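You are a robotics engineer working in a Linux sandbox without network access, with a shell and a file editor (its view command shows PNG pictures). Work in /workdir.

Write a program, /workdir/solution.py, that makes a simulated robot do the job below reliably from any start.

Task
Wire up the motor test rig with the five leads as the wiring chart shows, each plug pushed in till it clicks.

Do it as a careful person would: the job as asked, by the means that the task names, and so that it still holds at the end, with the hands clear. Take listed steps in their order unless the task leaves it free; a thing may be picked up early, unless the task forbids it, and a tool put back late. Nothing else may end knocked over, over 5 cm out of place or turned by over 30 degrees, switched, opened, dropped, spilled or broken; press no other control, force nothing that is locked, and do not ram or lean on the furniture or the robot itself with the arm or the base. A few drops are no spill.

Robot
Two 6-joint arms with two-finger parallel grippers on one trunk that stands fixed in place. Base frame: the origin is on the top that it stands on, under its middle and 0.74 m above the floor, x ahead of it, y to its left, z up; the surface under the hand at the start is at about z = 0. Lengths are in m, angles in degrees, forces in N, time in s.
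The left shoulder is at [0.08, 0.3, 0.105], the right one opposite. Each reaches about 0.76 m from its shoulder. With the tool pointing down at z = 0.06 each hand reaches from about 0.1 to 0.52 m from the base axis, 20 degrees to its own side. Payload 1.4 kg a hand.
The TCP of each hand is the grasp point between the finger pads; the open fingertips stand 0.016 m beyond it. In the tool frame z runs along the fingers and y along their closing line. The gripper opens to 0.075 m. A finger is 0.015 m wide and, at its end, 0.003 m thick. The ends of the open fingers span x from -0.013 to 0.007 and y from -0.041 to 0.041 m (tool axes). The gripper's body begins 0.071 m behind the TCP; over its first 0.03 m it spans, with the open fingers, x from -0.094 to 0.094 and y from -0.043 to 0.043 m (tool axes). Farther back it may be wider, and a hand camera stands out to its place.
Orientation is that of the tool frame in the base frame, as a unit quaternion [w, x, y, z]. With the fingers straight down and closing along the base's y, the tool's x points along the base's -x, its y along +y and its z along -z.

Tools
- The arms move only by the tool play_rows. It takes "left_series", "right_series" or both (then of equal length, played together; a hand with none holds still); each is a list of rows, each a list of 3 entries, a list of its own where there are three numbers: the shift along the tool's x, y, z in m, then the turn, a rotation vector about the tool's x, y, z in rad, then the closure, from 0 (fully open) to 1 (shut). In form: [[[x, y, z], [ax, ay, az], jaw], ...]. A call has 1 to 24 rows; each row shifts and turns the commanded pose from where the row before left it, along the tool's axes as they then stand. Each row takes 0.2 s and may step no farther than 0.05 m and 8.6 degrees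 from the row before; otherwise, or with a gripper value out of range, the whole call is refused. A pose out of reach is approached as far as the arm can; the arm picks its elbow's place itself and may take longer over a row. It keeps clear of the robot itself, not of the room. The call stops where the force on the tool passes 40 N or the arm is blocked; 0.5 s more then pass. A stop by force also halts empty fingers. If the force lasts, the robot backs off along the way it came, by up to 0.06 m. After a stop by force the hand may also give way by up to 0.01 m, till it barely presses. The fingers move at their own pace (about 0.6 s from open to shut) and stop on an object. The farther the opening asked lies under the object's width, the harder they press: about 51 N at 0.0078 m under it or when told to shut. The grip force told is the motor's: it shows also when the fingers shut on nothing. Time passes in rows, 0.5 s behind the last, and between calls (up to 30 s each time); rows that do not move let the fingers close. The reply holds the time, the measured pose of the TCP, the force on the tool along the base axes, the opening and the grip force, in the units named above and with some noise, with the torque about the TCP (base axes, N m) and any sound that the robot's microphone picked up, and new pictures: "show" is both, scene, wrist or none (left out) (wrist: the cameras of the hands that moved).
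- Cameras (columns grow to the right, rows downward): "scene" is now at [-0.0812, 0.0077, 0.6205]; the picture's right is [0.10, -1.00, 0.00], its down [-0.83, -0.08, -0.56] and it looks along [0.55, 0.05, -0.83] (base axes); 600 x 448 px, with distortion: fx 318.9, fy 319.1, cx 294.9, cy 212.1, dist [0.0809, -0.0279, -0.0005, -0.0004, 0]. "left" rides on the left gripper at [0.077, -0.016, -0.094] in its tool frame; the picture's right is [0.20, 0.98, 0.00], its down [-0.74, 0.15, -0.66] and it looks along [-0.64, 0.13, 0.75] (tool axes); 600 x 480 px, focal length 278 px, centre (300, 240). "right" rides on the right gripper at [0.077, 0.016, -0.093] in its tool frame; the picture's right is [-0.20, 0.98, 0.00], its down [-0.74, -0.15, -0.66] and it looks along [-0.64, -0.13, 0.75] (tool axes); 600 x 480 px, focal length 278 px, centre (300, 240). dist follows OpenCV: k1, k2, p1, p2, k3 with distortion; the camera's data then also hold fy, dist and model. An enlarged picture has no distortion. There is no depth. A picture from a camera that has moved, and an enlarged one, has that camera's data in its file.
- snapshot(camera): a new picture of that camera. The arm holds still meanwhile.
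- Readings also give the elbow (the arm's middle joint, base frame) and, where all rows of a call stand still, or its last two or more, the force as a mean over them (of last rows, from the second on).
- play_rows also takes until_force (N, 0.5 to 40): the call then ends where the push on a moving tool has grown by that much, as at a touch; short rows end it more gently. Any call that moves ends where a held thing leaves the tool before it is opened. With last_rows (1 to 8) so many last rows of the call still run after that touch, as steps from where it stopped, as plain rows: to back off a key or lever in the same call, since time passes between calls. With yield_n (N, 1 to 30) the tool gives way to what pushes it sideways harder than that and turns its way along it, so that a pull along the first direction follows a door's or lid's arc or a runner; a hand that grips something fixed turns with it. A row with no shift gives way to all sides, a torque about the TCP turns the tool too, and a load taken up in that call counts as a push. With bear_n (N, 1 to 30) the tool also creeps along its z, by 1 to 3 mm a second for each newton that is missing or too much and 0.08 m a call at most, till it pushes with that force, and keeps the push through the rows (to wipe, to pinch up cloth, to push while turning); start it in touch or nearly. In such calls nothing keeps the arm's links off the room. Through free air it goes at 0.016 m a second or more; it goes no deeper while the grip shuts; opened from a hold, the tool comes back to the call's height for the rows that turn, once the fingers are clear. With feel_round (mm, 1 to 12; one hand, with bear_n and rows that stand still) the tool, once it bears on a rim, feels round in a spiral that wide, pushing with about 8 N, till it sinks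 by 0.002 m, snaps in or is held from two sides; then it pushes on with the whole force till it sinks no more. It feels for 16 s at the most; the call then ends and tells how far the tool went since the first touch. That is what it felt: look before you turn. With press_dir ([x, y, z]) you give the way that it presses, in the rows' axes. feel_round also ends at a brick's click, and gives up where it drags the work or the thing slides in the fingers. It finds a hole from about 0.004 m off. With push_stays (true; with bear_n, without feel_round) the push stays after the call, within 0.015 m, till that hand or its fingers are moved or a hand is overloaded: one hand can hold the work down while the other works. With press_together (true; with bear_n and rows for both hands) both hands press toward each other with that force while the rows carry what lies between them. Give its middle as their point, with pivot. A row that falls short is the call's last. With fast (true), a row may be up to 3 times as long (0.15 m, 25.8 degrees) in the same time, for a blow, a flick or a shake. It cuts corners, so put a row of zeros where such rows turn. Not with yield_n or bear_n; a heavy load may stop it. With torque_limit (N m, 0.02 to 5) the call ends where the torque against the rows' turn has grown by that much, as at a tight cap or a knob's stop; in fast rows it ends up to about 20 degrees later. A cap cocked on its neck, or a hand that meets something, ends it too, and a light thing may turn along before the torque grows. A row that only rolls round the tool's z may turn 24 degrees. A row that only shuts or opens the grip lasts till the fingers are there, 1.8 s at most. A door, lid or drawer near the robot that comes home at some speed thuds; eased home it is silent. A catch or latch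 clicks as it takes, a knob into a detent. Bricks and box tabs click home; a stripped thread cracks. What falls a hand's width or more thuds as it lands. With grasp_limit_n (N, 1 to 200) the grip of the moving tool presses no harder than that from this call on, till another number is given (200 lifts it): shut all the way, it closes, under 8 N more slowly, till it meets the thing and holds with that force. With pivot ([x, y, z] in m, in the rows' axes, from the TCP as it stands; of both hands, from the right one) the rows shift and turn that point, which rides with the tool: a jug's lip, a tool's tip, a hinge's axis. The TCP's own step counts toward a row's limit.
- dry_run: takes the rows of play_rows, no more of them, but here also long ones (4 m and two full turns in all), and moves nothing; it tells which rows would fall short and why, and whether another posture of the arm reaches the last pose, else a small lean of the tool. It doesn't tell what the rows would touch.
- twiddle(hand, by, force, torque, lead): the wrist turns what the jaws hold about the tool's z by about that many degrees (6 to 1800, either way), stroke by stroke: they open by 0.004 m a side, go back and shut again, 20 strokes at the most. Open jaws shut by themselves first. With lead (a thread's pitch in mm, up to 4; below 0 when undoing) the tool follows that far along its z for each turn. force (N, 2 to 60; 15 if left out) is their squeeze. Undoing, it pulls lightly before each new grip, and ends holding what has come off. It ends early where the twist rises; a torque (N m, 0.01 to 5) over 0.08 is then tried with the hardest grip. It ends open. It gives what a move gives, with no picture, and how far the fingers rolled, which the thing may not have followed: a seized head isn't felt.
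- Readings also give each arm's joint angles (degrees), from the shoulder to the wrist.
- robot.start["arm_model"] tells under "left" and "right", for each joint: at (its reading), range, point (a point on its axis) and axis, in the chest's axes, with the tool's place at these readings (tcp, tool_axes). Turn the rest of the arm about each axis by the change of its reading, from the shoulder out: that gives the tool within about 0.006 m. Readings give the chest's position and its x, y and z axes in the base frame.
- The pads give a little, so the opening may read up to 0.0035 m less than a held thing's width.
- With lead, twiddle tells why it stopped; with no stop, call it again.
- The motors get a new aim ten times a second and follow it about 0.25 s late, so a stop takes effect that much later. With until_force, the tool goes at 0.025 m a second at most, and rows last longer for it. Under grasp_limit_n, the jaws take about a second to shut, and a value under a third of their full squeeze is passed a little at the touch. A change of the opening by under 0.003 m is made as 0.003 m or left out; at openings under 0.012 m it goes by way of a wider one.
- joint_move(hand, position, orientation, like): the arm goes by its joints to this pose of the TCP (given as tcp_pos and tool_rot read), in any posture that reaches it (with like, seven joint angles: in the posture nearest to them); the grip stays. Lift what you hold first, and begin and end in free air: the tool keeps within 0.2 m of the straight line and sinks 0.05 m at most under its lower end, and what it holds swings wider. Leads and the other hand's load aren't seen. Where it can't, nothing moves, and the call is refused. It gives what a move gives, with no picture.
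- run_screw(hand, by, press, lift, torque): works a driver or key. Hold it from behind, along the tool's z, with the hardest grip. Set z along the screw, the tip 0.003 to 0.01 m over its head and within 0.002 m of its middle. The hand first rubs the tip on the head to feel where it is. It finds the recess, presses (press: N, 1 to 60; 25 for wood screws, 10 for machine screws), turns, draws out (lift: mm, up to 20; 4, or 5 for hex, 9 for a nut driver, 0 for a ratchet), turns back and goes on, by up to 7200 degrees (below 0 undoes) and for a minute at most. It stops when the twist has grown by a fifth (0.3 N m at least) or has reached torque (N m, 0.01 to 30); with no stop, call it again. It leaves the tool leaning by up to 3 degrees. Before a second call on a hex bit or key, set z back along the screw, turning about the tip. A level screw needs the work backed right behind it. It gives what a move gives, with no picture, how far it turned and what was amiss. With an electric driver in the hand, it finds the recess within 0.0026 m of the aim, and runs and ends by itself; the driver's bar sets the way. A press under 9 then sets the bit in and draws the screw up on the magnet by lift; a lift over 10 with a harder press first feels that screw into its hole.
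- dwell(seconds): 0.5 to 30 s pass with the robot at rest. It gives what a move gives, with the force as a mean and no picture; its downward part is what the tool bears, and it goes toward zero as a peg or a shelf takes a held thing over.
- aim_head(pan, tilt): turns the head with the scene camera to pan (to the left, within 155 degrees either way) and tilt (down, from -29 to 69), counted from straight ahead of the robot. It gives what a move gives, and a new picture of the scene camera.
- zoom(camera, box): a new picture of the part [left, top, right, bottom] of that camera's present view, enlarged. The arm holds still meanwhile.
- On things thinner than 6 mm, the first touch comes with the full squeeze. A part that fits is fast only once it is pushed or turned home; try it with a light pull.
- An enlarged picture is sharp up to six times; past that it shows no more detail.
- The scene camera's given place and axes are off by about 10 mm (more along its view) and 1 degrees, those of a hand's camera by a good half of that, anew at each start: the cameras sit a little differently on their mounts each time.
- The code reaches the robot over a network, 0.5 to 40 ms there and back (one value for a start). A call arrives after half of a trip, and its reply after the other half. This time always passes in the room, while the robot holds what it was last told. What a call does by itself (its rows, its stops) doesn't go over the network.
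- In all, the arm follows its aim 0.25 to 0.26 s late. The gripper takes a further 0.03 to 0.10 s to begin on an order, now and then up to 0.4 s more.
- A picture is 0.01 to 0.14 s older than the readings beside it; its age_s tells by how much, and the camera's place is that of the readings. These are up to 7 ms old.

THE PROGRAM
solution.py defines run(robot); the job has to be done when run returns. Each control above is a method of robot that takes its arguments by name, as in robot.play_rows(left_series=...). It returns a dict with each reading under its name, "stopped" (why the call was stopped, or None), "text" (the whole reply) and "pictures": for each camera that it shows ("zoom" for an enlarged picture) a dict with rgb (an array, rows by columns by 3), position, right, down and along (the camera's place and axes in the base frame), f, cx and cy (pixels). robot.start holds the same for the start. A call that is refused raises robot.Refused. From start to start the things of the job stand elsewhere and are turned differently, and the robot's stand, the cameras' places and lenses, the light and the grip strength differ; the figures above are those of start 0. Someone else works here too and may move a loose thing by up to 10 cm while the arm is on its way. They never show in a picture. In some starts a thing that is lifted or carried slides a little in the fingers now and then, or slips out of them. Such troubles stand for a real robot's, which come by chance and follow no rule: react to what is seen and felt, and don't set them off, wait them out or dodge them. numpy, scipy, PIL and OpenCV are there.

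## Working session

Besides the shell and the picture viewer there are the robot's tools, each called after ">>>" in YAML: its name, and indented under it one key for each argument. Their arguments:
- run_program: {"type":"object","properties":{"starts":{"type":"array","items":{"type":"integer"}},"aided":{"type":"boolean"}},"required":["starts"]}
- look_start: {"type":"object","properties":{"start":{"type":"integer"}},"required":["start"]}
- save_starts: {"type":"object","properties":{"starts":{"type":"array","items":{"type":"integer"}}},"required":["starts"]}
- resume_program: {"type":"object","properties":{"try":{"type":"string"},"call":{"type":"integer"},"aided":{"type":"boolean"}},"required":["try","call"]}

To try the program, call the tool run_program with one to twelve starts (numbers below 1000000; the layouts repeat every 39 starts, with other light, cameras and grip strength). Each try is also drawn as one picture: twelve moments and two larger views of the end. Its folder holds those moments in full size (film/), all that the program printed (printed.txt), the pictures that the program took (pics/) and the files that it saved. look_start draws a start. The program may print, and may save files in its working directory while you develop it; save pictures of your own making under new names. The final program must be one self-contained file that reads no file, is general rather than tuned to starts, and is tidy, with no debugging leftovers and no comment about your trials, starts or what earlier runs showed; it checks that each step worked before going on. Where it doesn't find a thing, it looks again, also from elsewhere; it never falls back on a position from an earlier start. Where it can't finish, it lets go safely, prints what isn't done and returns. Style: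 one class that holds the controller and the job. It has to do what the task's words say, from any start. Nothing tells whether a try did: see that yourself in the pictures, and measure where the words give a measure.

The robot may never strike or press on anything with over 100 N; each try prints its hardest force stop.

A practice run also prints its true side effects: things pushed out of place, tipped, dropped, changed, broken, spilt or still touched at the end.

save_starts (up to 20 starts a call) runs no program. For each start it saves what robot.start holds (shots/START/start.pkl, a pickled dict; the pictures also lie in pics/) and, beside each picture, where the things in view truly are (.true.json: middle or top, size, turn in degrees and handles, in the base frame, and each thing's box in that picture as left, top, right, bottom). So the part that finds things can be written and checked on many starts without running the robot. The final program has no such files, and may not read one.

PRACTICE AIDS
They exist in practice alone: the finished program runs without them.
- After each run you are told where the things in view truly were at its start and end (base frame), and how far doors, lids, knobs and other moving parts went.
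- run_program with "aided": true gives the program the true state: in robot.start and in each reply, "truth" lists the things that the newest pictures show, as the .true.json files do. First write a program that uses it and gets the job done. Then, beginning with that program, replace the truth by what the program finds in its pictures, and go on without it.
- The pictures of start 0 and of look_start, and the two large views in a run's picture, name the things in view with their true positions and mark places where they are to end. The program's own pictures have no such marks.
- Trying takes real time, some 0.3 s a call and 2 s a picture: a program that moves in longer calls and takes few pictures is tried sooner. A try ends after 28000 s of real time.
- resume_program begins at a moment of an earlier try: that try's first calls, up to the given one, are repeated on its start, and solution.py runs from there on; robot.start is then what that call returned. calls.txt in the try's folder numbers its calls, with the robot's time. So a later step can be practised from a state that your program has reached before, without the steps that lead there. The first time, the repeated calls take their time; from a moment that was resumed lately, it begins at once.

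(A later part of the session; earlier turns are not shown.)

```bash
cd /workdir && cat part1.py
```

```text
"""Wires the motor test rig: finds each plug, takes it by its rear and pushes it straight into its socket."""
import itertools
from types import SimpleNamespace as Record

import cv2
import numpy as np
from scipy.optimize import least_squares
from scipy.spatial import cKDTree
from scipy.spatial.transform import Rotation

MM = 0.001
DEG = np.pi / 180
AHEAD, LEFT, UP = np.eye(3)

# Rig frame: origin on the bench under the tester's socket B, x into the boxes, y to the left, z up.
# Each socket has its y, and the colour of the lead that the wiring chart gives it.
SOCKETS = {
    "supply OUTPUT": (164.2 * MM, "yellow"),
    "tester POWER": (61 * MM, "yellow"),
    "tester A": (28 * MM, "blue"),
    "tester B": (0 * MM, "red"),
    "tester C": (-28 * MM, "orange"),
    "tester SENSOR": (-61 * MM, "white"),
    "motor SENSOR": (-152.9 * MM, "white"),
    "motor A": (-186.8 * MM, "blue"),
    "motor B": (-214.7 * MM, "red"),
    "motor C": (-242.7 * MM, "orange"),
}
# The order to wire in if nothing speaks against it, and how awkward it is to get each lead from under the others.
ORDER = ("white", "blue", "orange", "red", "yellow")
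AWKWARD = {"white": 0.7, "blue": 2.0, "orange": 0.8, "red": 1.2, "yellow": 1.0}
# The leads that lie where the others are to hang, and the ys of the patches of the bench that are searched for plugs.
INNER, PATCHES = ("white", "blue"), (-0.1, 0.08, -0.28, 0.26)
SOCKET_Z, LABEL_Z = 35.8 * MM, 51.1 * MM
BOXES = np.array([[(0, 135, 0), (62, 194, 63)], [(0, -82, 0), (62, 82, 63)], [(0, -260, 0), (62, -130, 59)]]) * MM
MOTOR = np.array([[(10, -171, 59), (52, -162, 105)], [(13, -245, 59), (50, -143, 101)]]) * MM
FOOT, RIM_WIDTH, TEXEL, TRAY_HEIGHT = 0.6 * MM, 0.7 * MM, 0.25 * MM, 30 * MM

# Plug frame: origin at the shoulder that meets the socket's face, x towards the nose, y across the wide side.
# Body and nose are (length, width, height); rim is the half size of the bright line round the plug's socket.
ROUND = Record(body=np.array([25.8, 12, 12]) * MM, nose=np.array([10, 5.4, 5.4]) * MM, rim=(3.55 * MM, 3.55 * MM))
POWER = Record(body=np.array([24, 18, 11]) * MM, nose=np.array([8, 13.5, 6]) * MM, rim=(7.8 * MM, 3.9 * MM))
SENSOR = Record(body=np.array([24, 15, 10]) * MM, nose=np.array([8, 9.8, 3.8]) * MM, rim=(5.95 * MM, 2.65 * MM))
MIDDLE = -13 * MM * AHEAD
PLUGS = {"yellow": POWER, "white": SENSOR, "blue": ROUND, "red": ROUND, "orange": ROUND}
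# Each colour's hue and its spread in degrees, and the saturation that it has at least.
HUES = {"yellow": (45, 8, 0.53), "orange": (16, 8, 0.46), "red": (-3, 8, 0.4), "blue": (-138, 15, 0.42),
        "brass": (40, 9, 0.56)}
WOOD = np.array([0.16, 0, -0.27])
# On wood, the blurred edge of a red thing looks orange, and that of a blue one white.
FRINGES = {"orange": "red", "white": "blue"}
# A cord's length, how far behind its plugs it bends round, and how high it lies.
CORD, BEND, CORD_Z = 325 * MM, 215 * MM, 3 * MM
# How far apart a lead's ends may be before one drags the other, and how near before they cross.
SPAN, ABREAST = 195 * MM, 35 * MM

# A finger is a fin whose front edge slopes forward, so a plug is held by its rear, with the hand leaning back.
# A grip tells where along the plug the fingers' heel goes, whether the hand faces its nose (1) or its cord, and the lean.
HEEL = np.array([7, 0, 16]) * MM
GRIPS = [Record(heel=heel * MM, way=way, tilt=tilt * DEG, on_cord=heel < -30)
         for heel, way in ((-24, 1), (-2, -1), (-13, 1), (-13, -1), (-50, 1), (-38, -1), (-68, 1), (-56, -1))
         for tilt in (30, 15, 0)]
REAR_GRIP = GRIPS[0]
FULL_OPENING, LEEWAY = 75 * MM, 13 * MM
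# A finger's outline in the tool's frame, as x, thickness and z.
FINGER = np.array([(7, 22, -71), (7, 7.5, -8), (7, 3, 16), (-4.5, 3, 16), (-21, 6, -1), (-39, 11, -19), (-52, 15, -31),
                   (-62, 18, -38), (-73, 22, -43)]) * MM

# The six joints among the seven readings, their stiffness (N m / rad) and the lag that their friction causes.
JOINTS = [0, 1, 3, 4, 5, 6]
STIFFNESS = np.array([80.0, 80, 80, 15, 15, 15])
LAG = np.array([0.35, 1.15, 0.9, 0.8, 0.7, 0.65]) * DEG
# How far the joints are kept from their limits, and the elbow from being straight.
RESERVE = np.array([3, 3, 12, 3, 3, 3]) * DEG
# The force (N) in each row of a push's strokes. A stroke eases off at its end, or the arm would count as blocked.
STROKES = [(6, 8, 11, 11), (13, 15, 17, 17, 17, 16)] + [(18, 20, *[peak] * 4, 19, 16) for peak in (22, 25, 28)]


class Setback(Exception):
    """A step did not work out; the job goes on from a fresh look."""


# Geometry

def pose(rot=np.eye(3), pos=(0, 0, 0)):
    out = np.eye(4)
    out[:3, :3], out[:3, 3] = rot, pos
    return out


def shift(pos):
    return pose(pos=pos)


def inverse(t):
    return pose(t[:3, :3].T, -t[:3, :3].T @ t[:3, 3])


def apply(t, points):
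    return np.asarray(points, float) @ t[:3, :3].T + t[:3, 3]


def turn(vector):
    return Rotation.from_rotvec(vector).as_matrix()


def turn_of(rot):
    return Rotation.from_matrix(rot).as_rotvec()


def unit(v):
    return v / np.maximum(np.linalg.norm(v, axis=-1, keepdims=True), 1e-12)


def ramp(x, low, high):
    return np.clip((x - low) / (high - low), 0, 1)


def nudged(start, pivot, delta):
    """A pose shifted and turned about a pivot, all given in its own axes."""
    rot = turn(delta[3:])
    return start @ pose(rot, pivot + delta[:3] - rot @ pivot)


def twist(start, end):
    return np.concatenate([end[:3, 3] - start[:3, 3], turn_of(end[:3, :3] @ start[:3, :3].T)])


def waypoints(start, ends, step, angle):
    """Poses along straight lines through some poses, no farther apart than a step and an angle."""
    for end in ends:
        change = twist(start, end)
        count = int(max(np.linalg.norm(change[:3]) / step, np.linalg.norm(change[3:]) / angle)) + 1
        for share in np.arange(1, count + 1) / count:
            yield pose(turn(share * change[3:]) @ start[:3, :3], start[:3, 3] + share * change[:3])
        start = end


def heading(t):
    return np.arctan2(t[1, 0], t[0, 0])


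def levelled(t):
    return pose(turn(heading(t) * UP), t[:3, 3])


def hand_pose(pos, yaw=0.0, tilt=0.0):
    """Fingers down, then swung forward by tilt, in a hand that faces along yaw."""
    return pose(turn(yaw * UP) @ turn(-tilt * LEFT) @ np.diag([-1.0, 1, -1]), pos)


def on_edge(plug):
    return abs(plug[2, 1]) > 0.7


def section(plug, colour):
    """A plug's width and height as it lies."""
    return PLUGS[colour].body[[2, 1] if on_edge(plug) else [1, 2]]


def grip_pose(plug, colour, grip=REAR_GRIP):
    """Where the tool has to be to hold a plug. It follows the plug's slope as far as the hand stays off the bench."""
    slope = 0.0 if grip.on_cord else np.arcsin(plug[2, 0])
    heel = apply(levelled(plug) @ pose(turn(-slope * LEFT)), (grip.heel, 0, -section(plug, colour)[1] / 2))
    tilt = np.clip(grip.tilt + grip.way * slope, 0, REAR_GRIP.tilt + 4 * DEG)
    return hand_pose(heel, heading(plug) + np.pi * (grip.way < 0), tilt) @ shift(-HEEL)


def seat_of(socket):
    return shift((0, SOCKETS[socket][0], SOCKET_Z))


def plug_for(socket):
    return PLUGS[SOCKETS[socket][1]]


def nose_of(colour):
    return PLUGS[colour].nose[0] * AHEAD


def hand_points(opening):
    """Points over the outside of the fingers and of the gripper's body, in the tool's frame."""
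    outline = np.vstack([np.linspace(a, b, 8) for a, b in zip(FINGER, FINGER[1:])])
    fingers = [outline * (1, side * outer, 1) + side * opening / 2 * LEFT for side in (-1, 1) for outer in (0, 1)]
    body = list(itertools.product(np.linspace(-94, 94, 17), np.linspace(-45, 45, 9), (-71, -101, -131)))
    return np.vstack([*fingers, np.array(body) * MM])


def clearance(points, boxes):
    """The least distance of points from boxes that are given by their lowest and highest corners."""
    apart = np.maximum(boxes[:, 0] - points[:, None], points[:, None] - boxes[:, 1])
    return (np.linalg.norm(np.maximum(apart, 0), axis=-1) + np.minimum(apart.max(-1), 0)).min()


# Arm kinematics

def make_chain(start, hand):
    model = start["arm_model"][hand]
    chest = pose(np.array(start["chest axes"]).T, start["chest position"])
    tool = pose(Rotation.from_matrix(np.array(model["tool_axes"]).T).as_matrix(), model["tcp"])
    low, high = np.array(model["range"])[JOINTS].T * DEG
    return Record(at=np.array(model["at"])[JOINTS] * DEG, low=low + RESERVE, high=high - RESERVE,
                  axes=unit(np.array(model["axis"])[JOINTS] @ chest[:3, :3].T),
                  points=apply(chest, np.array(model["point"])[JOINTS]), tool=chest @ tool)


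def forward(chain, joints):
    """The tool's pose and Jacobian at these joint angles."""
    link, axes, points = np.eye(4), [], []
    for axis, point, rot in zip(chain.axes, chain.points, turn(chain.axes * (joints - chain.at)[:, None])):
        axes.append(link[:3, :3] @ axis)
        points.append(apply(link, point))
        link = link @ pose(rot, point - rot @ point)
    tool = link @ chain.tool
    return tool, np.vstack([np.cross(axes, tool[:3, 3] - np.array(points)).T, np.transpose(axes)])


def joints_for(chain, tool, joints):
    """Joint angles near the given ones that reach a pose, and by how much they miss it."""
    for _ in range(30):
        now, jacobian = forward(chain, joints)
        miss = twist(now, tool)
        if abs(miss).max() < 1e-6:
            break
        step = np.linalg.solve(jacobian.T @ jacobian + 1e-6 * np.eye(6), jacobian.T @ miss)
        joints = joints + step * min(1, 0.4 / abs(step).max())
    return joints, np.linalg.norm(miss)


def joints_within(chain, tool, joints):
    """Joint angles within their range that reach a pose, or else its place with the hand turned as little as may be."""
    exact, miss = joints_for(chain, tool, joints)
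    if miss < 1e-4 and (chain.low < exact).all() and (exact < chain.high).all():
        return exact
    return least_squares(lambda angles: twist(forward(chain, angles)[0], tool) * np.repeat((1, 0.03), 3),
                         np.clip(joints, chain.low + 1e-6, chain.high - 1e-6), bounds=(chain.low, chain.high)).x


def slack(chain, tool):
    """How far (rad) the joints stay within their range at a pose."""
    joints, miss = joints_for(chain, tool, chain.at)
    return np.minimum(joints - chain.low, chain.high - joints).min() if miss < 1e-4 else -1.0


# Pictures

def find_white(bench):
    """The colour that grey would have in a camera's pictures, judged from a patch that mostly shows the bench."""
    level = np.log(cv2.blur(bench.astype(np.float32), (5, 5)).reshape(-1, 3) + 6)
    return np.exp(np.median(level - level[:, 1:2], 0) - WOOD + np.percentile(level[:, 0], 65))


def likeness(rgb, white, look):
    """How much (0 to 1) colours look like a lead's colour, like brass, like black rubber or like a finger."""
    red, green, blue = np.moveaxis((np.maximum(rgb, 0) + 4) / white, -1, 0)
    level = np.maximum(np.maximum(red, green), blue)
    chroma = (red - (green + blue) / 2 + 0.866j * (green - blue)) / level
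    if look == "white":
        return ramp(abs(chroma), 0.24, 0.13) * ramp(level, 0.42, 0.58)
    if look == "grey":
        return ramp(abs(chroma), 0.24, 0.13)
    if look == "rubber":
        return ramp(abs(chroma), 0.8, 0.5) * ramp(level, 0.6, 0.4)
    if look == "finger":
        return ramp(abs(chroma), 0.27, 0.16) * ramp(level, 0.9, 0.65)
    hue, spread, saturation = HUES[look]
    off = abs(np.angle(chroma * np.exp(-1j * hue * DEG), deg=True))
    return ramp(off, 1.7 * spread, spread) * ramp(abs(chroma), saturation - 0.14, saturation) * ramp(level, 0.1, 0.18)


def make_view(picture, white, correction=np.eye(4)):
    axes = Rotation.from_matrix(np.array([picture["right"], picture["down"], picture["along"]]).T).as_matrix()
    rgb = picture["rgb"].astype(np.float32)
    camera = pose(axes, picture["position"]) @ correction
    return Record(rgb=rgb, soft=cv2.GaussianBlur(rgb, (0, 0), 0.7), pale=rgb.min(2), white=white,
                  f=picture["f"], centre=np.array([picture["cx"], picture["cy"]]) - 0.5,
                  camera=camera, to_camera=inverse(camera))


def project(view, points):
    return points[..., :2] / np.maximum(points[..., 2:], 0.01) * view.f + view.centre


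def pixels(view, frame, points):
    """Where points, given in a frame, show in a view."""
    return project(view, apply(view.to_camera @ frame, points))


def in_picture(view, uv, margin=0.0):
    height, width = view.rgb.shape[:2]
    return (uv >= margin).all(-1) & (uv <= np.array([width, height]) - 1 - margin).all(-1)


def sample(image, uv):
    uv = np.clip(uv, -2000, 4000).astype(np.float32)
    return cv2.remap(image, uv[..., 0], uv[..., 1], cv2.INTER_LINEAR, borderMode=cv2.BORDER_REPLICATE)


def best_peak(response, offsets):
    """Place (between samples) and height of each row's highest response."""
    rows = np.arange(len(response))
    k = np.clip(response.argmax(1), 1, response.shape[1] - 2)
    a, b, c = response[rows, k - 1], response[rows, k], response[rows, k + 1]
    between = np.clip(0.5 * (a - c) / np.minimum(a - 2 * b + c, -1e-6), -1, 1)
    return offsets[k] + between * (offsets[1] - offsets[0]), np.where((b >= a) & (b >= c), b, 0.0)


def point_marks(view, points, found, weight, owner):
    """Marks that tie model points to pixels in both directions."""
    return Record(view=view, points=np.repeat(points, 2, 0), normals=np.tile(np.eye(2), (len(points), 1)),
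                  found=np.repeat(found, 2, 0), weight=np.repeat(weight, 2), owner=np.repeat(owner, 2))


def solve_pose(marks, start, pivot, sigma, delta, tolerance):
    """Robust least squares for a small change of a pose, held back by a prior."""
    for _ in range(4):
        normal = np.diag(1 / sigma ** 2)
        rhs = -delta / sigma ** 2
        now = nudged(start, pivot, delta)
        for m in marks:
            seen = m.view.to_camera @ now
            cam = apply(seen, m.points)
            m.miss = ((m.found - project(m.view, cam)) * m.normals).sum(1)
            depth = cam[:, 2:]
            grad = np.hstack([m.normals, -(m.normals * cam[:, :2] / depth).sum(1, keepdims=True)])
            grad = grad * m.view.f / depth @ seen[:3, :3]
            jacobian = np.hstack([grad @ turn(delta[3:]).T, np.cross(m.points - pivot, grad)])
            weight = m.weight / (1 + (m.miss / tolerance) ** 2) ** 2
            normal += jacobian.T @ (jacobian * weight[:, None])
            rhs += jacobian.T @ (weight * m.miss)
        delta = delta + np.linalg.solve(normal, rhs)
    return delta


# Finding the rig

def on_face(y, z):
    y, z = np.broadcast_arrays(y, z)
    return np.stack([0 * y, y, z], -1)


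def face_patch(view, rig, y, z, half, step=TEXEL):
    """The boxes' front plane round (y, z) as seen square-on, and whether each texel is in the picture."""
    ys, zs = (np.arange(-round(h / step), round(h / step) + 1) * step for h in half)
    uv = pixels(view, rig, on_face(y + ys, z + zs[:, None]))
    return sample(view.pale, uv), in_picture(view, uv, 2)
< truncated lines 347-621 >
...hind):
                keep &= outside(other, uv + 0.5 * gap * normals) > (0 if other_look == look else 0.6 * gap)
        if hasattr(view, "tool"):
            keep &= ~behind_fingers(view, apply(plug, points))
        if not keep.any():
            continue
        points, uv, normals = points[keep], uv[keep], normals[keep]
        line = uv[:, None] + offsets[:, None] * normals[:, None]
        aside = normals[:, None]
        change = np.linalg.norm(sample(view.soft, line + aside) - sample(view.soft, line - aside), axis=-1)
        gate = edge_gate(*(sample(view.soft, line + k * gap * aside) for k in (-1, 1)), view.white, look, colour)
        offset, strength = best_peak(change * gate * (1 - 0.3 * (offsets / offsets[-1]) ** 2), offsets)
        weight = (strength > 2.5) * (0.5 if look == "brass" else 1.0)
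        out.append((points, normals, uv + offset[:, None] * normals, weight))
    if not out:
        return None
    points, normals, found, weight = (np.concatenate(column) for column in zip(*out))
    return Record(view=view, points=points, normals=normals, found=found, weight=weight, scale=scale)


def fit_plug(view, start, colour, sigma, searches):
    """Refines a plug's pose, and tells what share of its outline is confirmed."""
    pivot, delta = MIDDLE, np.zeros(6)
    sigma = np.array(sigma) * [MM, MM, MM, 1e-4 if PLUGS[colour] is ROUND else DEG, DEG, DEG]
    for search in np.array(searches) * MM:
        marks = plug_marks(view, nudged(start, pivot, delta), colour, search)
        if marks is None or len(marks.points) < 20:
            return Record(pose=start, agree=0.0, marks=None)
        delta = solve_pose([marks], start, pivot, sigma, delta, max(0.8, 0.4 * search * marks.scale))
    fits = (marks.weight > 0) & (abs(marks.miss) < max(1.0, 0.25 * MM * marks.scale))
    return Record(pose=nudged(start, pivot, delta), agree=fits.mean(), marks=marks)


def plug_probes(colour):
    """Points that show a lying plug's own colour, its dark boot, its cord, and the free bench around it."""
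    (length, width, _), nose = PLUGS[colour].body, PLUGS[colour].nose
    xs = np.linspace(-length + 2.5 * MM, -1.5 * MM, 6)
    own = [(x, y * (width / 2 - 1.8 * MM)) for x in xs for y in (-1, 0, 1)]
    boot = [(-length - k * MM, 0) for k in (2.5, 4, 5.5)]
    cord = [(-length - k * MM, 0) for k in (14, 18, 22)]
    around = [(x, y * (width / 2 + 4.5 * MM)) for x in xs for y in (-1, 1)]
    around += [(nose[0] + 7 * MM, y * 4 * MM) for y in (-1, 0, 1)]
    return (np.array(points) + [length / 2, 0] for points in (own, boot, cord, around))


def spot_plugs(view, rig, colour, centre, half):
    """Plugs of one colour that lie before, beside or between the boxes, within a window: (score, pose), best first."""
    length, _, height = PLUGS[colour].body
    xs, ys = (np.arange(c - half, c + half, MM) for c in centre[:2])
    x, y = np.meshgrid(xs, ys)
    cam = apply(view.to_camera @ rig, np.stack([x, y, 0 * x + height / 2], -1))
    uv = project(view, cam)
    beside = (y < -0.285) | (y > 0.215) | (abs(abs(y) - 0.108) < 0.02)
    seen = in_picture(view, uv) & (cam[..., 2] > 0.03) & ((x < -2 * MM) | beside)
    flat = sample(view.soft, uv)
    own, dark = (cv2.GaussianBlur((likeness(flat, view.white, look) * seen).astype(np.float32), (0, 0), 0.6)
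                 for look in (colour, "rubber"))
    near = cv2.dilate(own, np.ones((7, 7)))
    rows, columns = np.nonzero(cv2.blur(own, (9, 9))[::2, ::2] > 0.6)
    if not len(rows):
        return []
    places = np.stack([columns, rows], 1)[:: len(rows) // 6000 + 1] * 2.0
    yaws = np.arange(36) * 10 * DEG
    scores = np.zeros((len(yaws), len(places)))
    for k, yaw in enumerate(yaws):
        body, boot, cord, around = (places[:, None] + p @ turn(yaw * UP)[:2, :2].T / MM for p in plug_probes(colour))
        scores[k] = (sample(own, body).mean(1) - sample(own, around).mean(1) + 0.25 * (sample(near, cord).mean(1) - 0.6)
                     + (0.5 * sample(dark, boot) - 0.25 * sample(own, boot)).mean(1))
    found = []
    while len(found) < 5 and scores.max() > 0.45:
        k, i = np.unravel_index(scores.argmax(), scores.shape)
        middle = np.array([xs[0], ys[0], height / 2]) + np.append(places[i], 0) * MM
        rot = turn(yaws[k] * UP)
        found.append((scores[k, i], rig @ pose(rot, middle + rot[:, 0] * length / 2)))
        offset = (places - places[i]) * MM @ rot[:2, :2]
        scores[:, (abs(offset[:, 0]) < 0.8 * length) & (abs(offset[:, 1]) < 9 * MM)] = 0
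    return found


def upright(plug, colour):
    """A plug's pose with its y level (a round one) or its z upward (a flat one), which looks the same."""
    if PLUGS[colour] is ROUND:
        across = unit(np.cross(UP, plug[:3, 0]))
        return pose(np.array([plug[:3, 0], across, np.cross(plug[:3, 0], across)]).T, plug[:3, 3])
    return plug if plug[2, 2] > 0 else plug @ pose(turn(np.pi * AHEAD))


def toppled(plug, colour):
    """The pose of a flat plug after a quarter turn on the bench."""
    width, height = section(plug, colour)
    return shift((width - height) / 2 * UP) @ plug @ pose(turn(np.pi / 2 * AHEAD))


def fit_spot(view, spot, colour, sigma, searches):
    """Fits a plug that was spotted on the bench; a flat one may also stand on its edge."""
    fit = fit_plug(view, spot, colour, sigma, searches)
    if PLUGS[colour] is not ROUND and fit.agree < 0.9:
        other = fit_plug(view, toppled(spot, colour), colour, sigma, searches)
        fit = other if other.agree > fit.agree + 0.08 else fit
    return fit


def centred(view, plug, colour, reach):
    """A plug's pose, shifted across the line of sight to where the view shows its body and boot best."""
    depth = apply(view.to_camera @ plug, MIDDLE)[2]
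    size = np.array(view.rgb.shape[1::-1]) // 4
    masks = {look: np.zeros(size[::-1], np.float32) for look in (colour, "rubber")}
    for vertices, look in plug_parts(colour):
        if look in masks:
            cv2.fillConvexPoly(masks[look], np.round(hull_of(view, plug, vertices).uv / 4).astype(np.int32), 1.0)
    masks[colour] *= 1 - masks["rubber"]
    masks[colour] -= 0.6 * cv2.dilate(masks[colour], np.ones((7, 7))) * (1 - masks[colour])
    small, pad = cv2.resize(view.soft, size.tolist(), interpolation=cv2.INTER_AREA), int(reach * view.f / depth / 4) + 1
    score = sum(cv2.matchTemplate(np.pad(likeness(small, view.white, look).astype(np.float32), pad), mask, cv2.TM_CCORR)
                for look, mask in masks.items())
    offset = np.array(np.unravel_index(score.argmax(), score.shape))[::-1] - pad
    return shift(view.camera[:3, :2] @ offset * 4 * depth / view.f) @ plug


def best_fit(view, start, colour, sigma, reach=0.0):
    """Fits a plug from a few guesses round the expected pose, till one is well confirmed."""
    best = None
    for offset in np.array([(0, 0, 0), (3, 0, 1), (-3, 0, -1), (0, 0, 2), (0, 0, -2), (0, 2, 0), (0, -2, 0)]) * MM:
        for guess in [start, centred(view, start, colour, reach)] if reach else [start]:
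            fit = fit_plug(view, guess @ shift(offset), colour, sigma, (2.5, 2, 1.5, 1, 0.7, 0.5))
            best = fit if best is None or fit.agree > best.agree else best
        if best.agree > 0.9:
            break
    return best


def loose_plugs(view, rig, colour, centre, half, least):
    """The plugs of one colour that lie within a window, if rated well enough: (rating, pose in the rig's frame)."""
    found = []
    for score, spot in spot_plugs(view, rig, colour, centre, half):
        about = spot @ pose(turn(np.pi * UP), -PLUGS[colour].body[0] * AHEAD)
        fit = fit_spot(view, spot, colour, (3, 3, 2, 3, 3, 10), (3, 2, 1.5, 1))
        if 0.55 < fit.agree < 0.8:
            other = fit_spot(view, about, colour, (3, 3, 2, 3, 3, 10), (3, 2, 1.5, 1))
            fit = other if other.agree > fit.agree + 0.1 else fit
        if score + fit.agree > least:
            found.append((score + fit.agree, upright(inverse(rig) @ fit.pose, colour)))
    return found


def distinct(found, count):
    """The best few of some rated plugs, each taken once, from left to right."""
    plugs = []
    for _, plug in sorted(found, key=lambda f: -f[0]):
        if all(np.linalg.norm(apply(plug, MIDDLE) - apply(other, MIDDLE)) > 0.011 for other in plugs):
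            plugs.append(plug)
    return sorted(plugs[:count], key=lambda plug: -apply(plug, -0.04 * AHEAD)[1])


def hanging_height(x):
    """How high a cord is that hangs from a socket and slopes down to the bench."""
    return CORD_Z + (SOCKET_Z - CORD_Z) * ramp(x, -0.16, -0.04)


def trace_lead(views, rig, colour, hanging):
    """The points before the boxes where a lead shows. Broad things of its colour, such as an arm, are left out."""
    x, y = np.meshgrid(np.arange(-0.33, -0.03 if hanging else -0.006, MM), np.arange(-0.45, 0.42, MM))
    points = np.stack([x, y, hanging_height(x) if hanging else 0 * x + CORD_Z], -1)
    votes = np.zeros(x.shape)
    for view in views:
        uv = pixels(view, rig, points)
        flat = sample(view.soft, uv)
        own = likeness(flat, view.white, colour)
        if colour in FRINGES:
            own *= 1 - cv2.dilate(likeness(flat, view.white, FRINGES[colour]), np.ones((7, 7)))
        votes += (own - 0.6) * in_picture(view, uv)
    mask = cv2.morphologyEx((votes > 0).astype(np.uint8), cv2.MORPH_OPEN, np.ones((3, 3)))
    mask[cv2.dilate(cv2.erode(mask, np.ones((29, 29))), np.ones((61, 61))) > 0] = 0
    _, regions, stats, _ = cv2.connectedComponentsWithStats(mask)
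    return points[::2, ::2][((mask > 0) & (stats[regions, cv2.CC_STAT_AREA] > 70))[::2, ::2]]


def find_clutter(views, rig):
    """Boxes round the broad red things beside the rig, such as the scrap tray."""
    x, y = np.meshgrid(np.arange(-0.3, 0.2, 2 * MM), np.arange(-0.65, 0.55, 2 * MM))
    mask = np.zeros(x.shape, np.uint8)
    for view in views:
        uv = pixels(view, rig, np.stack([x, y, 0 * x + TRAY_HEIGHT], -1))
        mask |= (likeness(sample(view.soft, uv), view.white, "red") > 0.4) & in_picture(view, uv) & (abs(y + 0.03) > 0.26)
    count, regions = cv2.connectedComponents(cv2.morphologyEx(mask, cv2.MORPH_OPEN, np.ones((14, 14))))
    return [[(x[at].min(), y[at].min(), 0), (x[at].max(), y[at].max(), TRAY_HEIGHT)]
            for at in (regions == k for k in range(1, count))]


def shows_plug(view, plug, colour):
    """Whether a view has a plug's colour where that plug would be."""
    x, y = np.meshgrid(np.arange(-21, -2, 2) * MM, np.array([-4, 0, 4]) * MM)
    return likeness(sample(view.soft, pixels(view, plug, np.stack([x, y, 0 * x], -1))), view.white, colour).mean() > 0.3


def find_fingertips(views):
    """Pixels of the two fingers' ends, from views that share the hand's camera but not the background."""
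    view, tips = views[0], []
    mask = np.min([likeness(v.soft, v.white, "finger") for v in views], 0) > 0.5
    _, regions = cv2.connectedComponents(cv2.morphologyEx(mask.astype(np.uint8), cv2.MORPH_OPEN, np.ones((3, 3))))
    for side in (-1, 1):
        heel = HEEL + side * (view.opening / 2 + 1.5 * MM) * LEFT
        tip, root = pixels(view, view.tool, [heel, heel + np.array([-4, side * 3, -35]) * MM])
        way = unit(tip - root)
        near = np.argwhere(regions > 0)[:, ::-1]
        near = near[(abs((near - tip) @ [way[1], -way[0]]) < 0.2 * view.f) & (abs((near - tip) @ way) < 0.18 * view.f)]
        if len(near) < 300:
            return None
        owners = regions[near[:, 1], near[:, 0]]
        near = near[owners == np.bincount(owners).argmax()]
        height = near @ way
        tips.append(near[height > height.max() - 3].mean(0) + way)
    return np.array(tips)


# Keeping cords and plugs out of each other's way, all seen from above in the rig's frame

def along(plug, xs):
    """Points on the axis of a plug, or of each of many."""
    return plug[..., None, :2, 3] + np.array(xs)[:, None] * plug[..., None, :2, 0]


def sockets_of(colour):
    return [socket for socket in SOCKETS if SOCKETS[socket][1] == colour]


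def stub_of(socket, length=52 * MM):
    """Points along a seated plug and the straight start of its cord."""
    x = np.arange(-length, 0, 2 * MM)
    return np.stack([x, 0 * x + SOCKETS[socket][0], hanging_height(x)], 1)


def wired_course(colour):
    """Where a lead hangs once both its plugs are in: in a V between far sockets, in a U between near ones."""
    left, right = (SOCKETS[socket][0] for socket in sockets_of(colour))
    u = np.linspace(-1, 1, 160)
    x = -0.05 - 0.41 * np.sqrt((CORD - 0.05) ** 2 - (left - right) ** 2) * (1 - abs(u) ** (1.5 if left - right > 0.15 else 5))
    loop = np.stack([x, (left + right) / 2 + u * (left - right) / 2, hanging_height(x)], 1)
    return np.vstack([loop, *map(stub_of, sockets_of(colour))])


def finger_gap(plug, colour, points, grip=REAR_GRIP):
    """How far points of cords stay from the fingers that come down to take a plug. Higher up, these are wider."""
    x, y, z = np.vstack([points, (1, 1, 0)]).astype(np.float32).T
    heel, axis = along(plug, [grip.heel]), grip.way * unit(plug[..., None, :2, 0])
    dx, dy = x - heel[..., 0], y - heel[..., 1]
    ahead, aside = dx * axis[..., 0] + dy * axis[..., 1], abs(dy * axis[..., 0] - dx * axis[..., 1])
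    lengthwise = np.maximum(-ahead - 0.6 * z * np.tan(grip.tilt), ahead - 11 * MM - 0.6 * z * np.tan(45 * DEG - grip.tilt))
    return np.maximum(lengthwise - 2 * MM, aside - (PLUGS[colour].body[1] + LEEWAY) / 2 - 3 * MM - 0.1 * z).min(-1)


def crowding(plug, colour, points, grip=REAR_GRIP):
    """How much (0 to 1) points of cords are in the way of taking a plug."""
    return ramp(finger_gap(plug, colour, points, grip), 4 * MM, -3 * MM)


def exposure(plug, end, other):
    """How likely (0 to 1) wiring another lead is to cover a plug, or to pin down a cord that has to swing over."""
    course = wired_course(other.colour)
    cord = cKDTree(course[:, :2]).query(along(plug, np.arange(-0.14, -0.03, 0.005)))[0].min(-1)
    return np.maximum(ramp(finger_gap(plug, end.lead.colour, course), 10 * MM, 0),
                      (1.0 if end.swapped else 0.2) * ramp(cord, 14 * MM, 4 * MM))


def settled(plug, socket):
    """Where its stiff cord pushes a lying plug when the lead's other one goes into a socket."""
    bend = apply(seat_of(socket), -BEND * AHEAD)
    x, y = (plug[:3, 3] - bend)[:2]
    rot = turn((np.arctan2(y, x) + 2.2 * np.sign(y) * max(0.175 - np.hypot(x, y), 0)) * UP)
    return pose(rot, bend + min(0.1 + 0.5 * np.hypot(x, y), 0.2) * rot[:, 0])


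def strain(plug, other):
    """By how much two plugs of a lead are too far apart to leave each other lying."""
    return np.maximum(np.linalg.norm(along(plug, [-0.09]) - along(other, [-0.09]), axis=-1)[..., 0] - SPAN, 0)


def crossing(plug, other, side):
    """By how much a plug fails to stay on its side (1 for left) of its lead's other one."""
    return np.maximum(ABREAST - side * (along(plug, [-0.02]) - along(other, [-0.02]))[..., 0, 1], 0)
```

```bash
cd /workdir && sed -n 1,330p part2.py
```

```text
class Wiring:
    """The controller of both arms, and the job."""

    def __init__(self, robot):
        self.robot, self.heard = robot, ""
        self.arms = [Record(name=name, side=side, chain=make_chain(robot.start, name), jaw=0.0, sag=np.zeros(6), lag=LAG,
                            correction=np.eye(4), white=None, offset=np.zeros(3), skew=np.eye(3), rig=None, held=None,
                            astray=False)
                     for name, side in (("left", 1), ("right", -1))]
        self.take_readings(robot.start)
        for arm in self.arms:
            arm.aim = arm.tool
            arm.mount = inverse(arm.tool) @ make_view(robot.start["pictures"][arm.name], None).camera
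        self.scene, self.rig, self.floor, self.labels, self.clutter, self.seated = None, None, None, [], [], set()
        self.leads = [Record(colour=colour, plugs=[], trace=None, moves=0, shifts=0, setbacks=0, tries=[]) for colour in ORDER]
        self.order = self.leads

    # Readings and moves

    def call(self, control, **arguments):
        try:
            reply = getattr(self.robot, control)(**arguments)
        except self.robot.Refused as refusal:
            raise Setback(f"{control} was refused: {refusal}") from refusal
        self.heard += "".join(line for line in reply["text"].splitlines() if line.startswith("heard:"))
        return reply

    def take_readings(self, reply):
        for arm in self.arms:
            w, x, y, z = reply[arm.name + "_tool_rot"]
            arm.tool = pose(Rotation.from_quat([x, y, z, w]).as_matrix(), reply[arm.name + "_tcp_pos"])
            arm.joints, _ = joints_for(arm.chain, arm.tool, np.array(reply[arm.name + "_joint angles"])[JOINTS] * DEG)
            arm.force = np.array(reply[arm.name + "_wrist_force"])
            arm.opening = reply[arm.name + "_grip_width"]

    def play(self, arm, aims, step=0.04):
        """Leads the arm's aim through these poses in straight lines, as far as the joints allow."""
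        joints, path, rows = arm.joints, [], []
        for tool in waypoints(arm.aim, aims, step, 7.5 * DEG):
            joints = joints_within(arm.chain, tool, joints)
            path.append(forward(arm.chain, joints)[0])
        for tool in waypoints(arm.aim, path, 0.048, 8.4 * DEG):
            change, arm.aim = inverse(arm.aim) @ tool, tool
            rows.append([change[:3, 3].tolist(), turn_of(change[:3, :3]).tolist(), arm.jaw])
        for first in range(0, len(rows), 24):
            reply = self.call("play_rows", **{arm.name + "_series": rows[first:first + 24]})
            self.take_readings(reply)
            if reply["stopped"] or "out of reach" in reply["text"]:
                arm.aim, arm.astray = arm.tool, True
                raise Setback(f"the {arm.name} arm was stopped: {reply['stopped'] or 'out of reach'}")

    def go(self, arm, *path, step=0.04):
        """Moves along a path and eases into its end, aiming beyond it by as much as each joint lags."""
        joints = arm.joints
        for tool in path:
            before, joints = joints, joints_within(arm.chain, tool, joints)
        way, old = joints - before, arm.joints
        sense = np.tanh(way / (0.15 * DEG))
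        aim = joints + arm.sag + sense * arm.lag
        length = np.linalg.norm(twist(forward(arm.chain, before)[0], path[-1]) * (1, 1, 1, 0.2, 0.2, 0.2))
        shares = [left / length for left in np.array([24, 12, 5, 1.5]) * MM if left < length] + [0]
        self.play(arm, [*path[:-1], *(forward(arm.chain, aim - share * way)[0] for share in shares)], step)
        if np.linalg.norm(arm.force) < 4 and apply(arm.tool, HEEL)[2] > 0.02 and not arm.astray:
            moved = (abs(way) > 0.4 * DEG) & (abs(arm.joints - old) > 0.2 * DEG)
            short = np.clip(joints - arm.joints, -DEG, DEG) * moved
            arm.sag = arm.sag + 0.45 * short
            arm.lag = np.clip(arm.lag + 0.2 * sense * short, 0.4 * LAG, 1.8 * LAG)

    def set_opening(self, arm, opening):
        arm.jaw = float(max(1 - opening / FULL_OPENING, 0))
        self.play(arm, [arm.aim] * 3)

    def reset_aim(self, arm, tool):
        """Goes to a pose in free air by the joints, after which the arm's aim is known again."""
        x, y, z, w = Rotation.from_matrix(tool[:3, :3]).as_quat().tolist()
        self.take_readings(self.call("joint_move", hand=arm.name, position=tool[:3, 3].tolist(), orientation=[w, x, y, z]))
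        arm.aim, arm.astray = tool, False

    def park(self, arm):
        """Takes a hand out of the way. Half of the way is found by the joints, so that the wrist turns back as it came."""
        home = hand_pose((0.27, arm.side * 0.47, 0.2), arm.side * 30 * DEG, 25 * DEG)
        if np.linalg.norm(arm.tool[:3, 3] - home[:3, 3]) > 0.03:
            above = shift(max(0.15 - arm.tool[2, 3], 0) * UP) @ arm.tool
            middle = (joints_within(arm.chain, above, arm.joints) + joints_for(arm.chain, home, arm.chain.at)[0]) / 2
            self.go(arm, above, pose(forward(arm.chain, middle)[0][:3, :3], (above[:3, 3] + home[:3, 3]) / 2), home)
        if arm.astray or np.linalg.norm(twist(arm.tool, home)) > 0.15:
            self.reset_aim(arm, home)

    # Looking

    def zoom(self, camera, uv, power, size):
        half = np.array(size) / power / 2
        uv = np.clip(uv, half, size - half)
        return self.call("zoom", camera=camera, box=np.concatenate([uv - half, uv + half]).tolist())["pictures"]["zoom"]

    def look(self, arm, point, power):
        """A view from the hand's camera, enlarged about a point of the base frame."""
        lens = self.robot.start["pictures"][arm.name]
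        cam = apply(inverse(arm.tool @ arm.mount), point)
        uv = cam[:2] / max(cam[2], 0.01) * lens["f"] + (lens["cx"], lens["cy"])
        picture = self.zoom(arm.name, uv, power, lens["rgb"].shape[1::-1])
        view = make_view(picture, arm.white, arm.correction)
        view.tool, view.opening = view.camera @ inverse(arm.mount), arm.opening
        return view

    def overlook(self, point, power):
        """A view from the head's camera, enlarged about a point of the base frame."""
        picture = self.zoom("scene", pixels(self.scene, np.eye(4), point), power, self.scene.rgb.shape[1::-1])
        return make_view(picture, self.scene.white)

    def calibrate_camera(self, arm):
        """Finds how the hand's camera sits, from where it shows the open fingers' ends."""
        views = []
        for k in range(6):
            self.go(arm, hand_pose((0.25 - 0.012 * k, arm.side * (0.27 - 0.035 * (k % 3)), 0.13), 0, 5 * DEG))
            views.append(self.look(arm, apply(arm.tool, HEEL - 10 * MM * UP), 2))
            arm.white = views[-1].white = find_white(views[0].rgb[:200])
            tips = find_fingertips(views[-2:]) if k else None
            if tips is None:
                continue
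            view = views[-2]
            ends = HEEL + np.array([[-0.3, -1.5, -0.3], [-0.3, 1.5, -0.3]]) * MM + np.outer((-0.5, 0.5), view.opening * LEFT)
            marks = point_marks(view, ends, tips, np.full(2, 4.0), np.zeros(2))
            eye, sigma = arm.mount[:3, 3], np.array([8 * MM] * 3 + [0.5 * DEG] * 3)
            delta = solve_pose([marks], view.tool, eye, sigma, np.zeros(6), 100)
            if (abs(delta) < 3.5 * sigma).all():
                mount = inverse(nudged(np.eye(4), eye, delta)) @ arm.mount
                arm.correction, arm.mount = inverse(arm.mount) @ mount, mount
                return
        raise Setback(f"the {arm.name} camera does not show the fingers")

    def find_rig(self):
        """Finds the boxes with the head's camera and learns their labels."""
        sigma = np.array([0.06, 0.06, 0.012, 0.02, 0.02, 0.1])
        ahead = [self.overlook((0.39, y, 0.03), 3) for y in (0.17, -0.02, -0.2)]
        guesses = sorted(itertools.product((0.39, 0.33, 0.45), np.arange(-0.15, 0.26, 0.05)),
                         key=lambda g: np.hypot(3 * (g[0] - 0.39), g[1] - 0.06))
        for x, y in guesses:
            fit = fit_rig(ahead, shift((x, y, 0)), [], SOCKETS, np.zeros(3), sigma, 0.045)
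            if len(fit.rims) >= 7:
                break
        else:
            raise Setback("the rig is not in sight")
        views = [self.overlook(apply(fit.pose, on_face(y, SOCKET_Z)), 6) for y in (0.112, 0.0, -0.105, -0.2)]
        self.rig = refine_rig(views, fit.pose, [], SOCKETS, np.zeros(3), sigma, np.zeros(6)).pose
        self.labels = learn_labels(views, self.rig)
        self.floor = shift(-self.rig[2, 3] * UP) @ levelled(self.rig)

    def placed(self, arm, target):
        """A pose of the rig's frame near a hand, in that arm's readings: these are off by an offset and a skew."""
        target = self.floor @ target
        return pose(arm.skew @ target[:3, :3], target[:3, 3] + arm.offset)

    def whereabouts(self, arm, reading):
        return inverse(self.floor) @ pose(arm.skew.T @ reading[:3, :3], reading[:3, 3] - arm.offset)

    def expect_rig(self, arm):
        arm.rig = arm.tool @ inverse(self.whereabouts(arm, arm.tool))

    def locate_rig(self, arm, socket, trust):
        """Finds the rig with a hand's camera, and learns from it by how much that arm's readings are off."""
        self.expect_rig(arm)
        self.track_rig(arm, socket, 1.3, (15, 3), 0.045)
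        error = twist(self.placed(arm, inverse(arm.rig) @ arm.tool), arm.tool)
        arm.offset, arm.skew = arm.offset + trust * error[:3], turn(trust * error[3:]) @ arm.skew

    def open_sockets(self, colour=None):
        return [socket for socket in (sockets_of(colour) if colour else SOCKETS) if socket not in self.seated]

    def track_rig(self, arm, socket, power, doubt, reach):
        """Corrects where the rig stands in an arm's readings, which are off by an amount that varies."""
        view = self.look(arm, apply(arm.rig @ seat_of(socket), (0, 0, -5 * MM)), power)
        sigma = np.repeat(doubt, 3) * np.repeat((MM, DEG), 3)
        fit = fit_rig([view], arm.rig, self.labels, self.open_sockets(), seat_of(socket)[:3, 3], sigma, reach)
        if len(fit.rims) + len(fit.labels) < (2 if reach > 0.02 else 1):
            raise Setback(f"the {arm.name} camera does not show {socket}")
        arm.rig = fit.pose

    def survey(self):
        """Looks which plugs are in their sockets, where the others lie, and where the cords run.

        A plug that a cord has come to hide in part is taken to lie as before, as long as its colour still shows there.
        """
        centres = [(-0.1, y) for y in (0.17, -0.03, -0.25)]
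        views = [self.overlook(apply(self.rig, (*centre, 0)), 2.6) for centre in centres]
        self.seated = {s for s in self.seated if any(shows_plug(v, self.rig @ seat_of(s), SOCKETS[s][1]) for v in views)}
        if not self.open_sockets():
            self.seated = {socket for socket in SOCKETS if not any(plug[0, 3] < -4 * MM for plug in self.inspect(socket))}
        self.clutter = find_clutter(views, self.rig)
        for lead in self.leads:
            count, earlier = len(self.open_sockets(lead.colour)), lead.plugs
            lead.trace = trace_lead(views, self.rig, lead.colour, hanging=count < 2)
            lead.plugs = distinct([found for view, centre in zip(views, centres) if count
                                   for found in loose_plugs(view, self.rig, lead.colour, centre, 0.24, 1.7)], count)
            if lead.tries or len(lead.plugs) < count:
                self.look_closer(lead)
            if len(lead.plugs) < count:
                hidden = [(0, plug) for plug in earlier if any(shows_plug(v, self.rig @ plug, lead.colour) for v in views)]
                lead.plugs = distinct([(1, plug) for plug in lead.plugs] + hidden, count)

    def inspect(self, socket):
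        """The pose of the plug in a socket, if a close view of the head's camera shows one there."""
        seat = self.rig @ seat_of(socket)
        fit = best_fit(self.overlook(apply(seat, MIDDLE), 6), seat, SOCKETS[socket][1], (3, 0.5, 0.3, 2, 3, 4))
        return [inverse(self.rig) @ fit.pose] if fit.agree > 0.65 else []

    def look_closer(self, lead):
        """Looks for a lead's loose plugs in enlarged views. One may also stick in its socket without being home."""
        sockets = self.open_sockets(lead.colour)
        found = [(2.5, plug) for socket in sockets for plug in self.inspect(socket)]
        for centre, power in [(apply(plug, MIDDLE), 6) for plug in lead.plugs] + [((-0.1, y, 0), 3.5) for y in PATCHES]:
            view = self.overlook(apply(self.rig, centre), power)
            found += loose_plugs(view, self.rig, lead.colour, centre, 0.7 / power, 1.55)
            lead.plugs = distinct(found, len(sockets))
            if len(distinct([f for f in found if f[0] > 1.8], len(sockets))) == len(sockets):
                break

    def search(self, lead):
        """Looks for a lead's missing plugs from elsewhere, with the hands' cameras."""
        count, found = len(self.open_sockets(lead.colour)), [(2.5, plug) for plug in lead.plugs]
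        for y in PATCHES:
            arm, tool, centre = self.arms_for(y)[0], hand_pose((-0.11, y, 0.13), 0, 5 * DEG), (-0.1, y, 0)
            if len(lead.plugs) < count and self.reaches(arm, [tool]):
                self.go(arm, self.placed(arm, tool))
                self.expect_rig(arm)
                found += loose_plugs(self.look(arm, apply(arm.rig, centre), 1), arm.rig, lead.colour, centre, 0.16, 1.55)
                lead.plugs = distinct(found, count)
                self.park(arm)

    # Planning

    def room(self, tool, opening):
        """How far the hand stays from the boxes, the seated plugs and the clutter, at a pose in the rig's frame."""
        plugs = [apply(seat_of(s), plug_for(s).body * [[-1.4, -0.5, -0.5], [0, 0.5, 0.5]]) for s in self.seated]
        return clearance(apply(tool, hand_points(opening)), np.array([*BOXES, *MOTOR, *plugs, *self.clutter]))

    def reaches(self, arm, tools):
        """Whether an arm reaches these poses of the rig's frame, clear of itself and with some travel left."""
        path = [arm.aim] + [self.placed(arm, tool) for tool in tools]
        if any(slack(arm.chain, tool) < 2 * DEG for tool in path[1:]):
            return False
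        changes = [inverse(a) @ b for a, b in zip(path, path[1:])]
        rows = [[change[:3, 3].tolist(), turn_of(change[:3, :3]).tolist(), arm.jaw] for change in changes]
        return "short" not in self.call("dry_run", **{arm.name + "_series": rows})["text"]

    def can_go_down(self, arm, tool, colour, doubt=7 * MM):
        """Whether a hand can come down to a pose on the bench, also if it turns out to be a little nearer."""
        nearer = shift(-doubt * AHEAD) @ tool
        return (self.room(tool, PLUGS[colour].body[1] + LEEWAY) > 2 * MM
                and self.reaches(arm, [shift(0.03 * UP) @ tool, shift(0.03 * UP) @ nearer, nearer]))

    def serves(self, arm, socket):
        """Whether an arm has the reach to push a plug into a socket."""
        seat = self.placed(arm, grip_pose(seat_of(socket), SOCKETS[socket][1]))
        return slack(arm.chain, seat) > 2 * DEG and np.linalg.norm((seat[:3, 3] - arm.chain.points[0])[:2]) < 0.545

    def arms_for(self, y):
        return sorted(self.arms, key=lambda arm: -arm.side * apply(self.rig, y * LEFT)[1])

    def other_cords(self, lead):
        return np.vstack([*(other.trace for other in self.leads if other is not lead), *map(stub_of, self.seated)])

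    def ends_of(self, lead):
        """Each loose plug of a lead with each socket that it may go into.

        An end also tells its partner's pose, its own side of that, whether the two have to swap sides, and how the
        lead's loose plugs will lie when they are taken if this one goes first.
        """
        both, sockets, ends = sockets_of(lead.colour), self.open_sockets(lead.colour), []
        poses = lead.plugs + [seat_of(socket) for socket in both if socket not in sockets]
        for (plug, partner), socket in itertools.product(zip(lead.plugs, poses[::-1]), sockets * (len(poses) == 2)):
            side = np.sign((along(plug, [-0.04]) - along(partner, [-0.04]))[0, 1])
            ends.append(Record(lead=lead, plug=plug, socket=socket, partner=partner, side=side,
                               swapped=socket != both[int(side < 0)], taken=[plug, settled(partner, socket)][:len(sockets)]))
        return ends

    def upset(self, end):
        """What it costs to put a lead's first plug in: it may drag, cross or bury its partner, or make that cross later."""
        colour, seat = end.lead.colour, seat_of(end.socket)
        if len(end.taken) == 1:
            return 0.0
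        other, = set(sockets_of(colour)) - {end.socket}
        stranded = not any(self.serves(arm, other) and slack(arm.chain, self.placed(
            arm, grip_pose(pose(pos=end.partner[:3, 3]), colour))) > 0 for arm in self.arms)
        return (min(strain(seat, end.partner) / 0.02, 4) + 6 * ramp(crossing(seat, end.partner, end.side), 0.02, 0.06)
                + 1.2 * crowding(end.taken[1], colour, np.vstack([stub_of(end.socket, 0.11), self.wired_cords()]))
                + end.swapped * (0.7 if plug_for(end.socket) is ROUND else 2.0) + 0.5 * stranded)

    def wired_cords(self):
        return np.vstack([np.zeros((0, 3)), *(lead.trace for lead in self.leads if not self.open_sockets(lead.colour))])

    def plan(self, leads):
        """Orders the leads, and picks an end to begin each with, so that the cords get least in the way of the plugs."""
        def cost(end, order):
            place = order.index(end.lead.colour)
            return end.upset + sum(map(end.covered.get, order[:place])) + sum(map(end.blocked.get, order[place + 1:]))

        def total(order):
            first = by_colour[order[0]]
            return (sum(min((cost(end, order) for end in ends[colour]), default=0) for colour in order)
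                    + sum((ORDER.index(a) > ORDER.index(b)) * (0.5 if a not in INNER and b in INNER else 0.1)
                          for a, b in itertools.combinations(order, 2))
                    + 0.5 * first.setbacks - 2.5 * (len(self.open_sockets(first.colour)) == 1 or first.moves > 0))

        by_colour, ends = {lead.colour: lead for lead in leads}, {lead.colour: self.ends_of(lead) for lead in leads}
        for end in itertools.chain(*ends.values()):
            end.upset = self.upset(end)
            spots = list(zip((1, 0.6, 0.4), end.taken + [end.partner] * (len(end.taken) - 1)))
            end.covered = {other.colour: AWKWARD[end.lead.colour] * sum(share * exposure(p, end, other) for share, p in spots)
                           for other in leads}
            end.blocked = {other.colour: sum(weight * crowding(plug, end.lead.colour, other.trace)
                                             for weight, plug in zip((2, 0.7), end.taken)) for other in leads}
        best = min(itertools.permutations(by_colour), key=total)
        self.order = [by_colour[colour] for colour in best]
        return [min(ends[colour], key=lambda end: cost(end, best)) for colour in best[1:] if ends[colour]]

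    def endangered(self, beginnings):
        """The ends that have to be moved away before the next lead is wired, and for which there is a safer place."""
        found = []
        for first in beginnings:
            for end in self.ends_of(first.lead):
                is_first = end.plug is first.plug
                if is_first == (end.socket == first.socket) and first.lead.shifts < 3:
                    now, later, moved = (exposure(plug, end, self.order[0])
                                         for plug in (end.plug, first.taken[not is_first], next(self.places_for(end))))
                    found += [end] * int(min(now, later) > 0.5 > moved)
        return found
```

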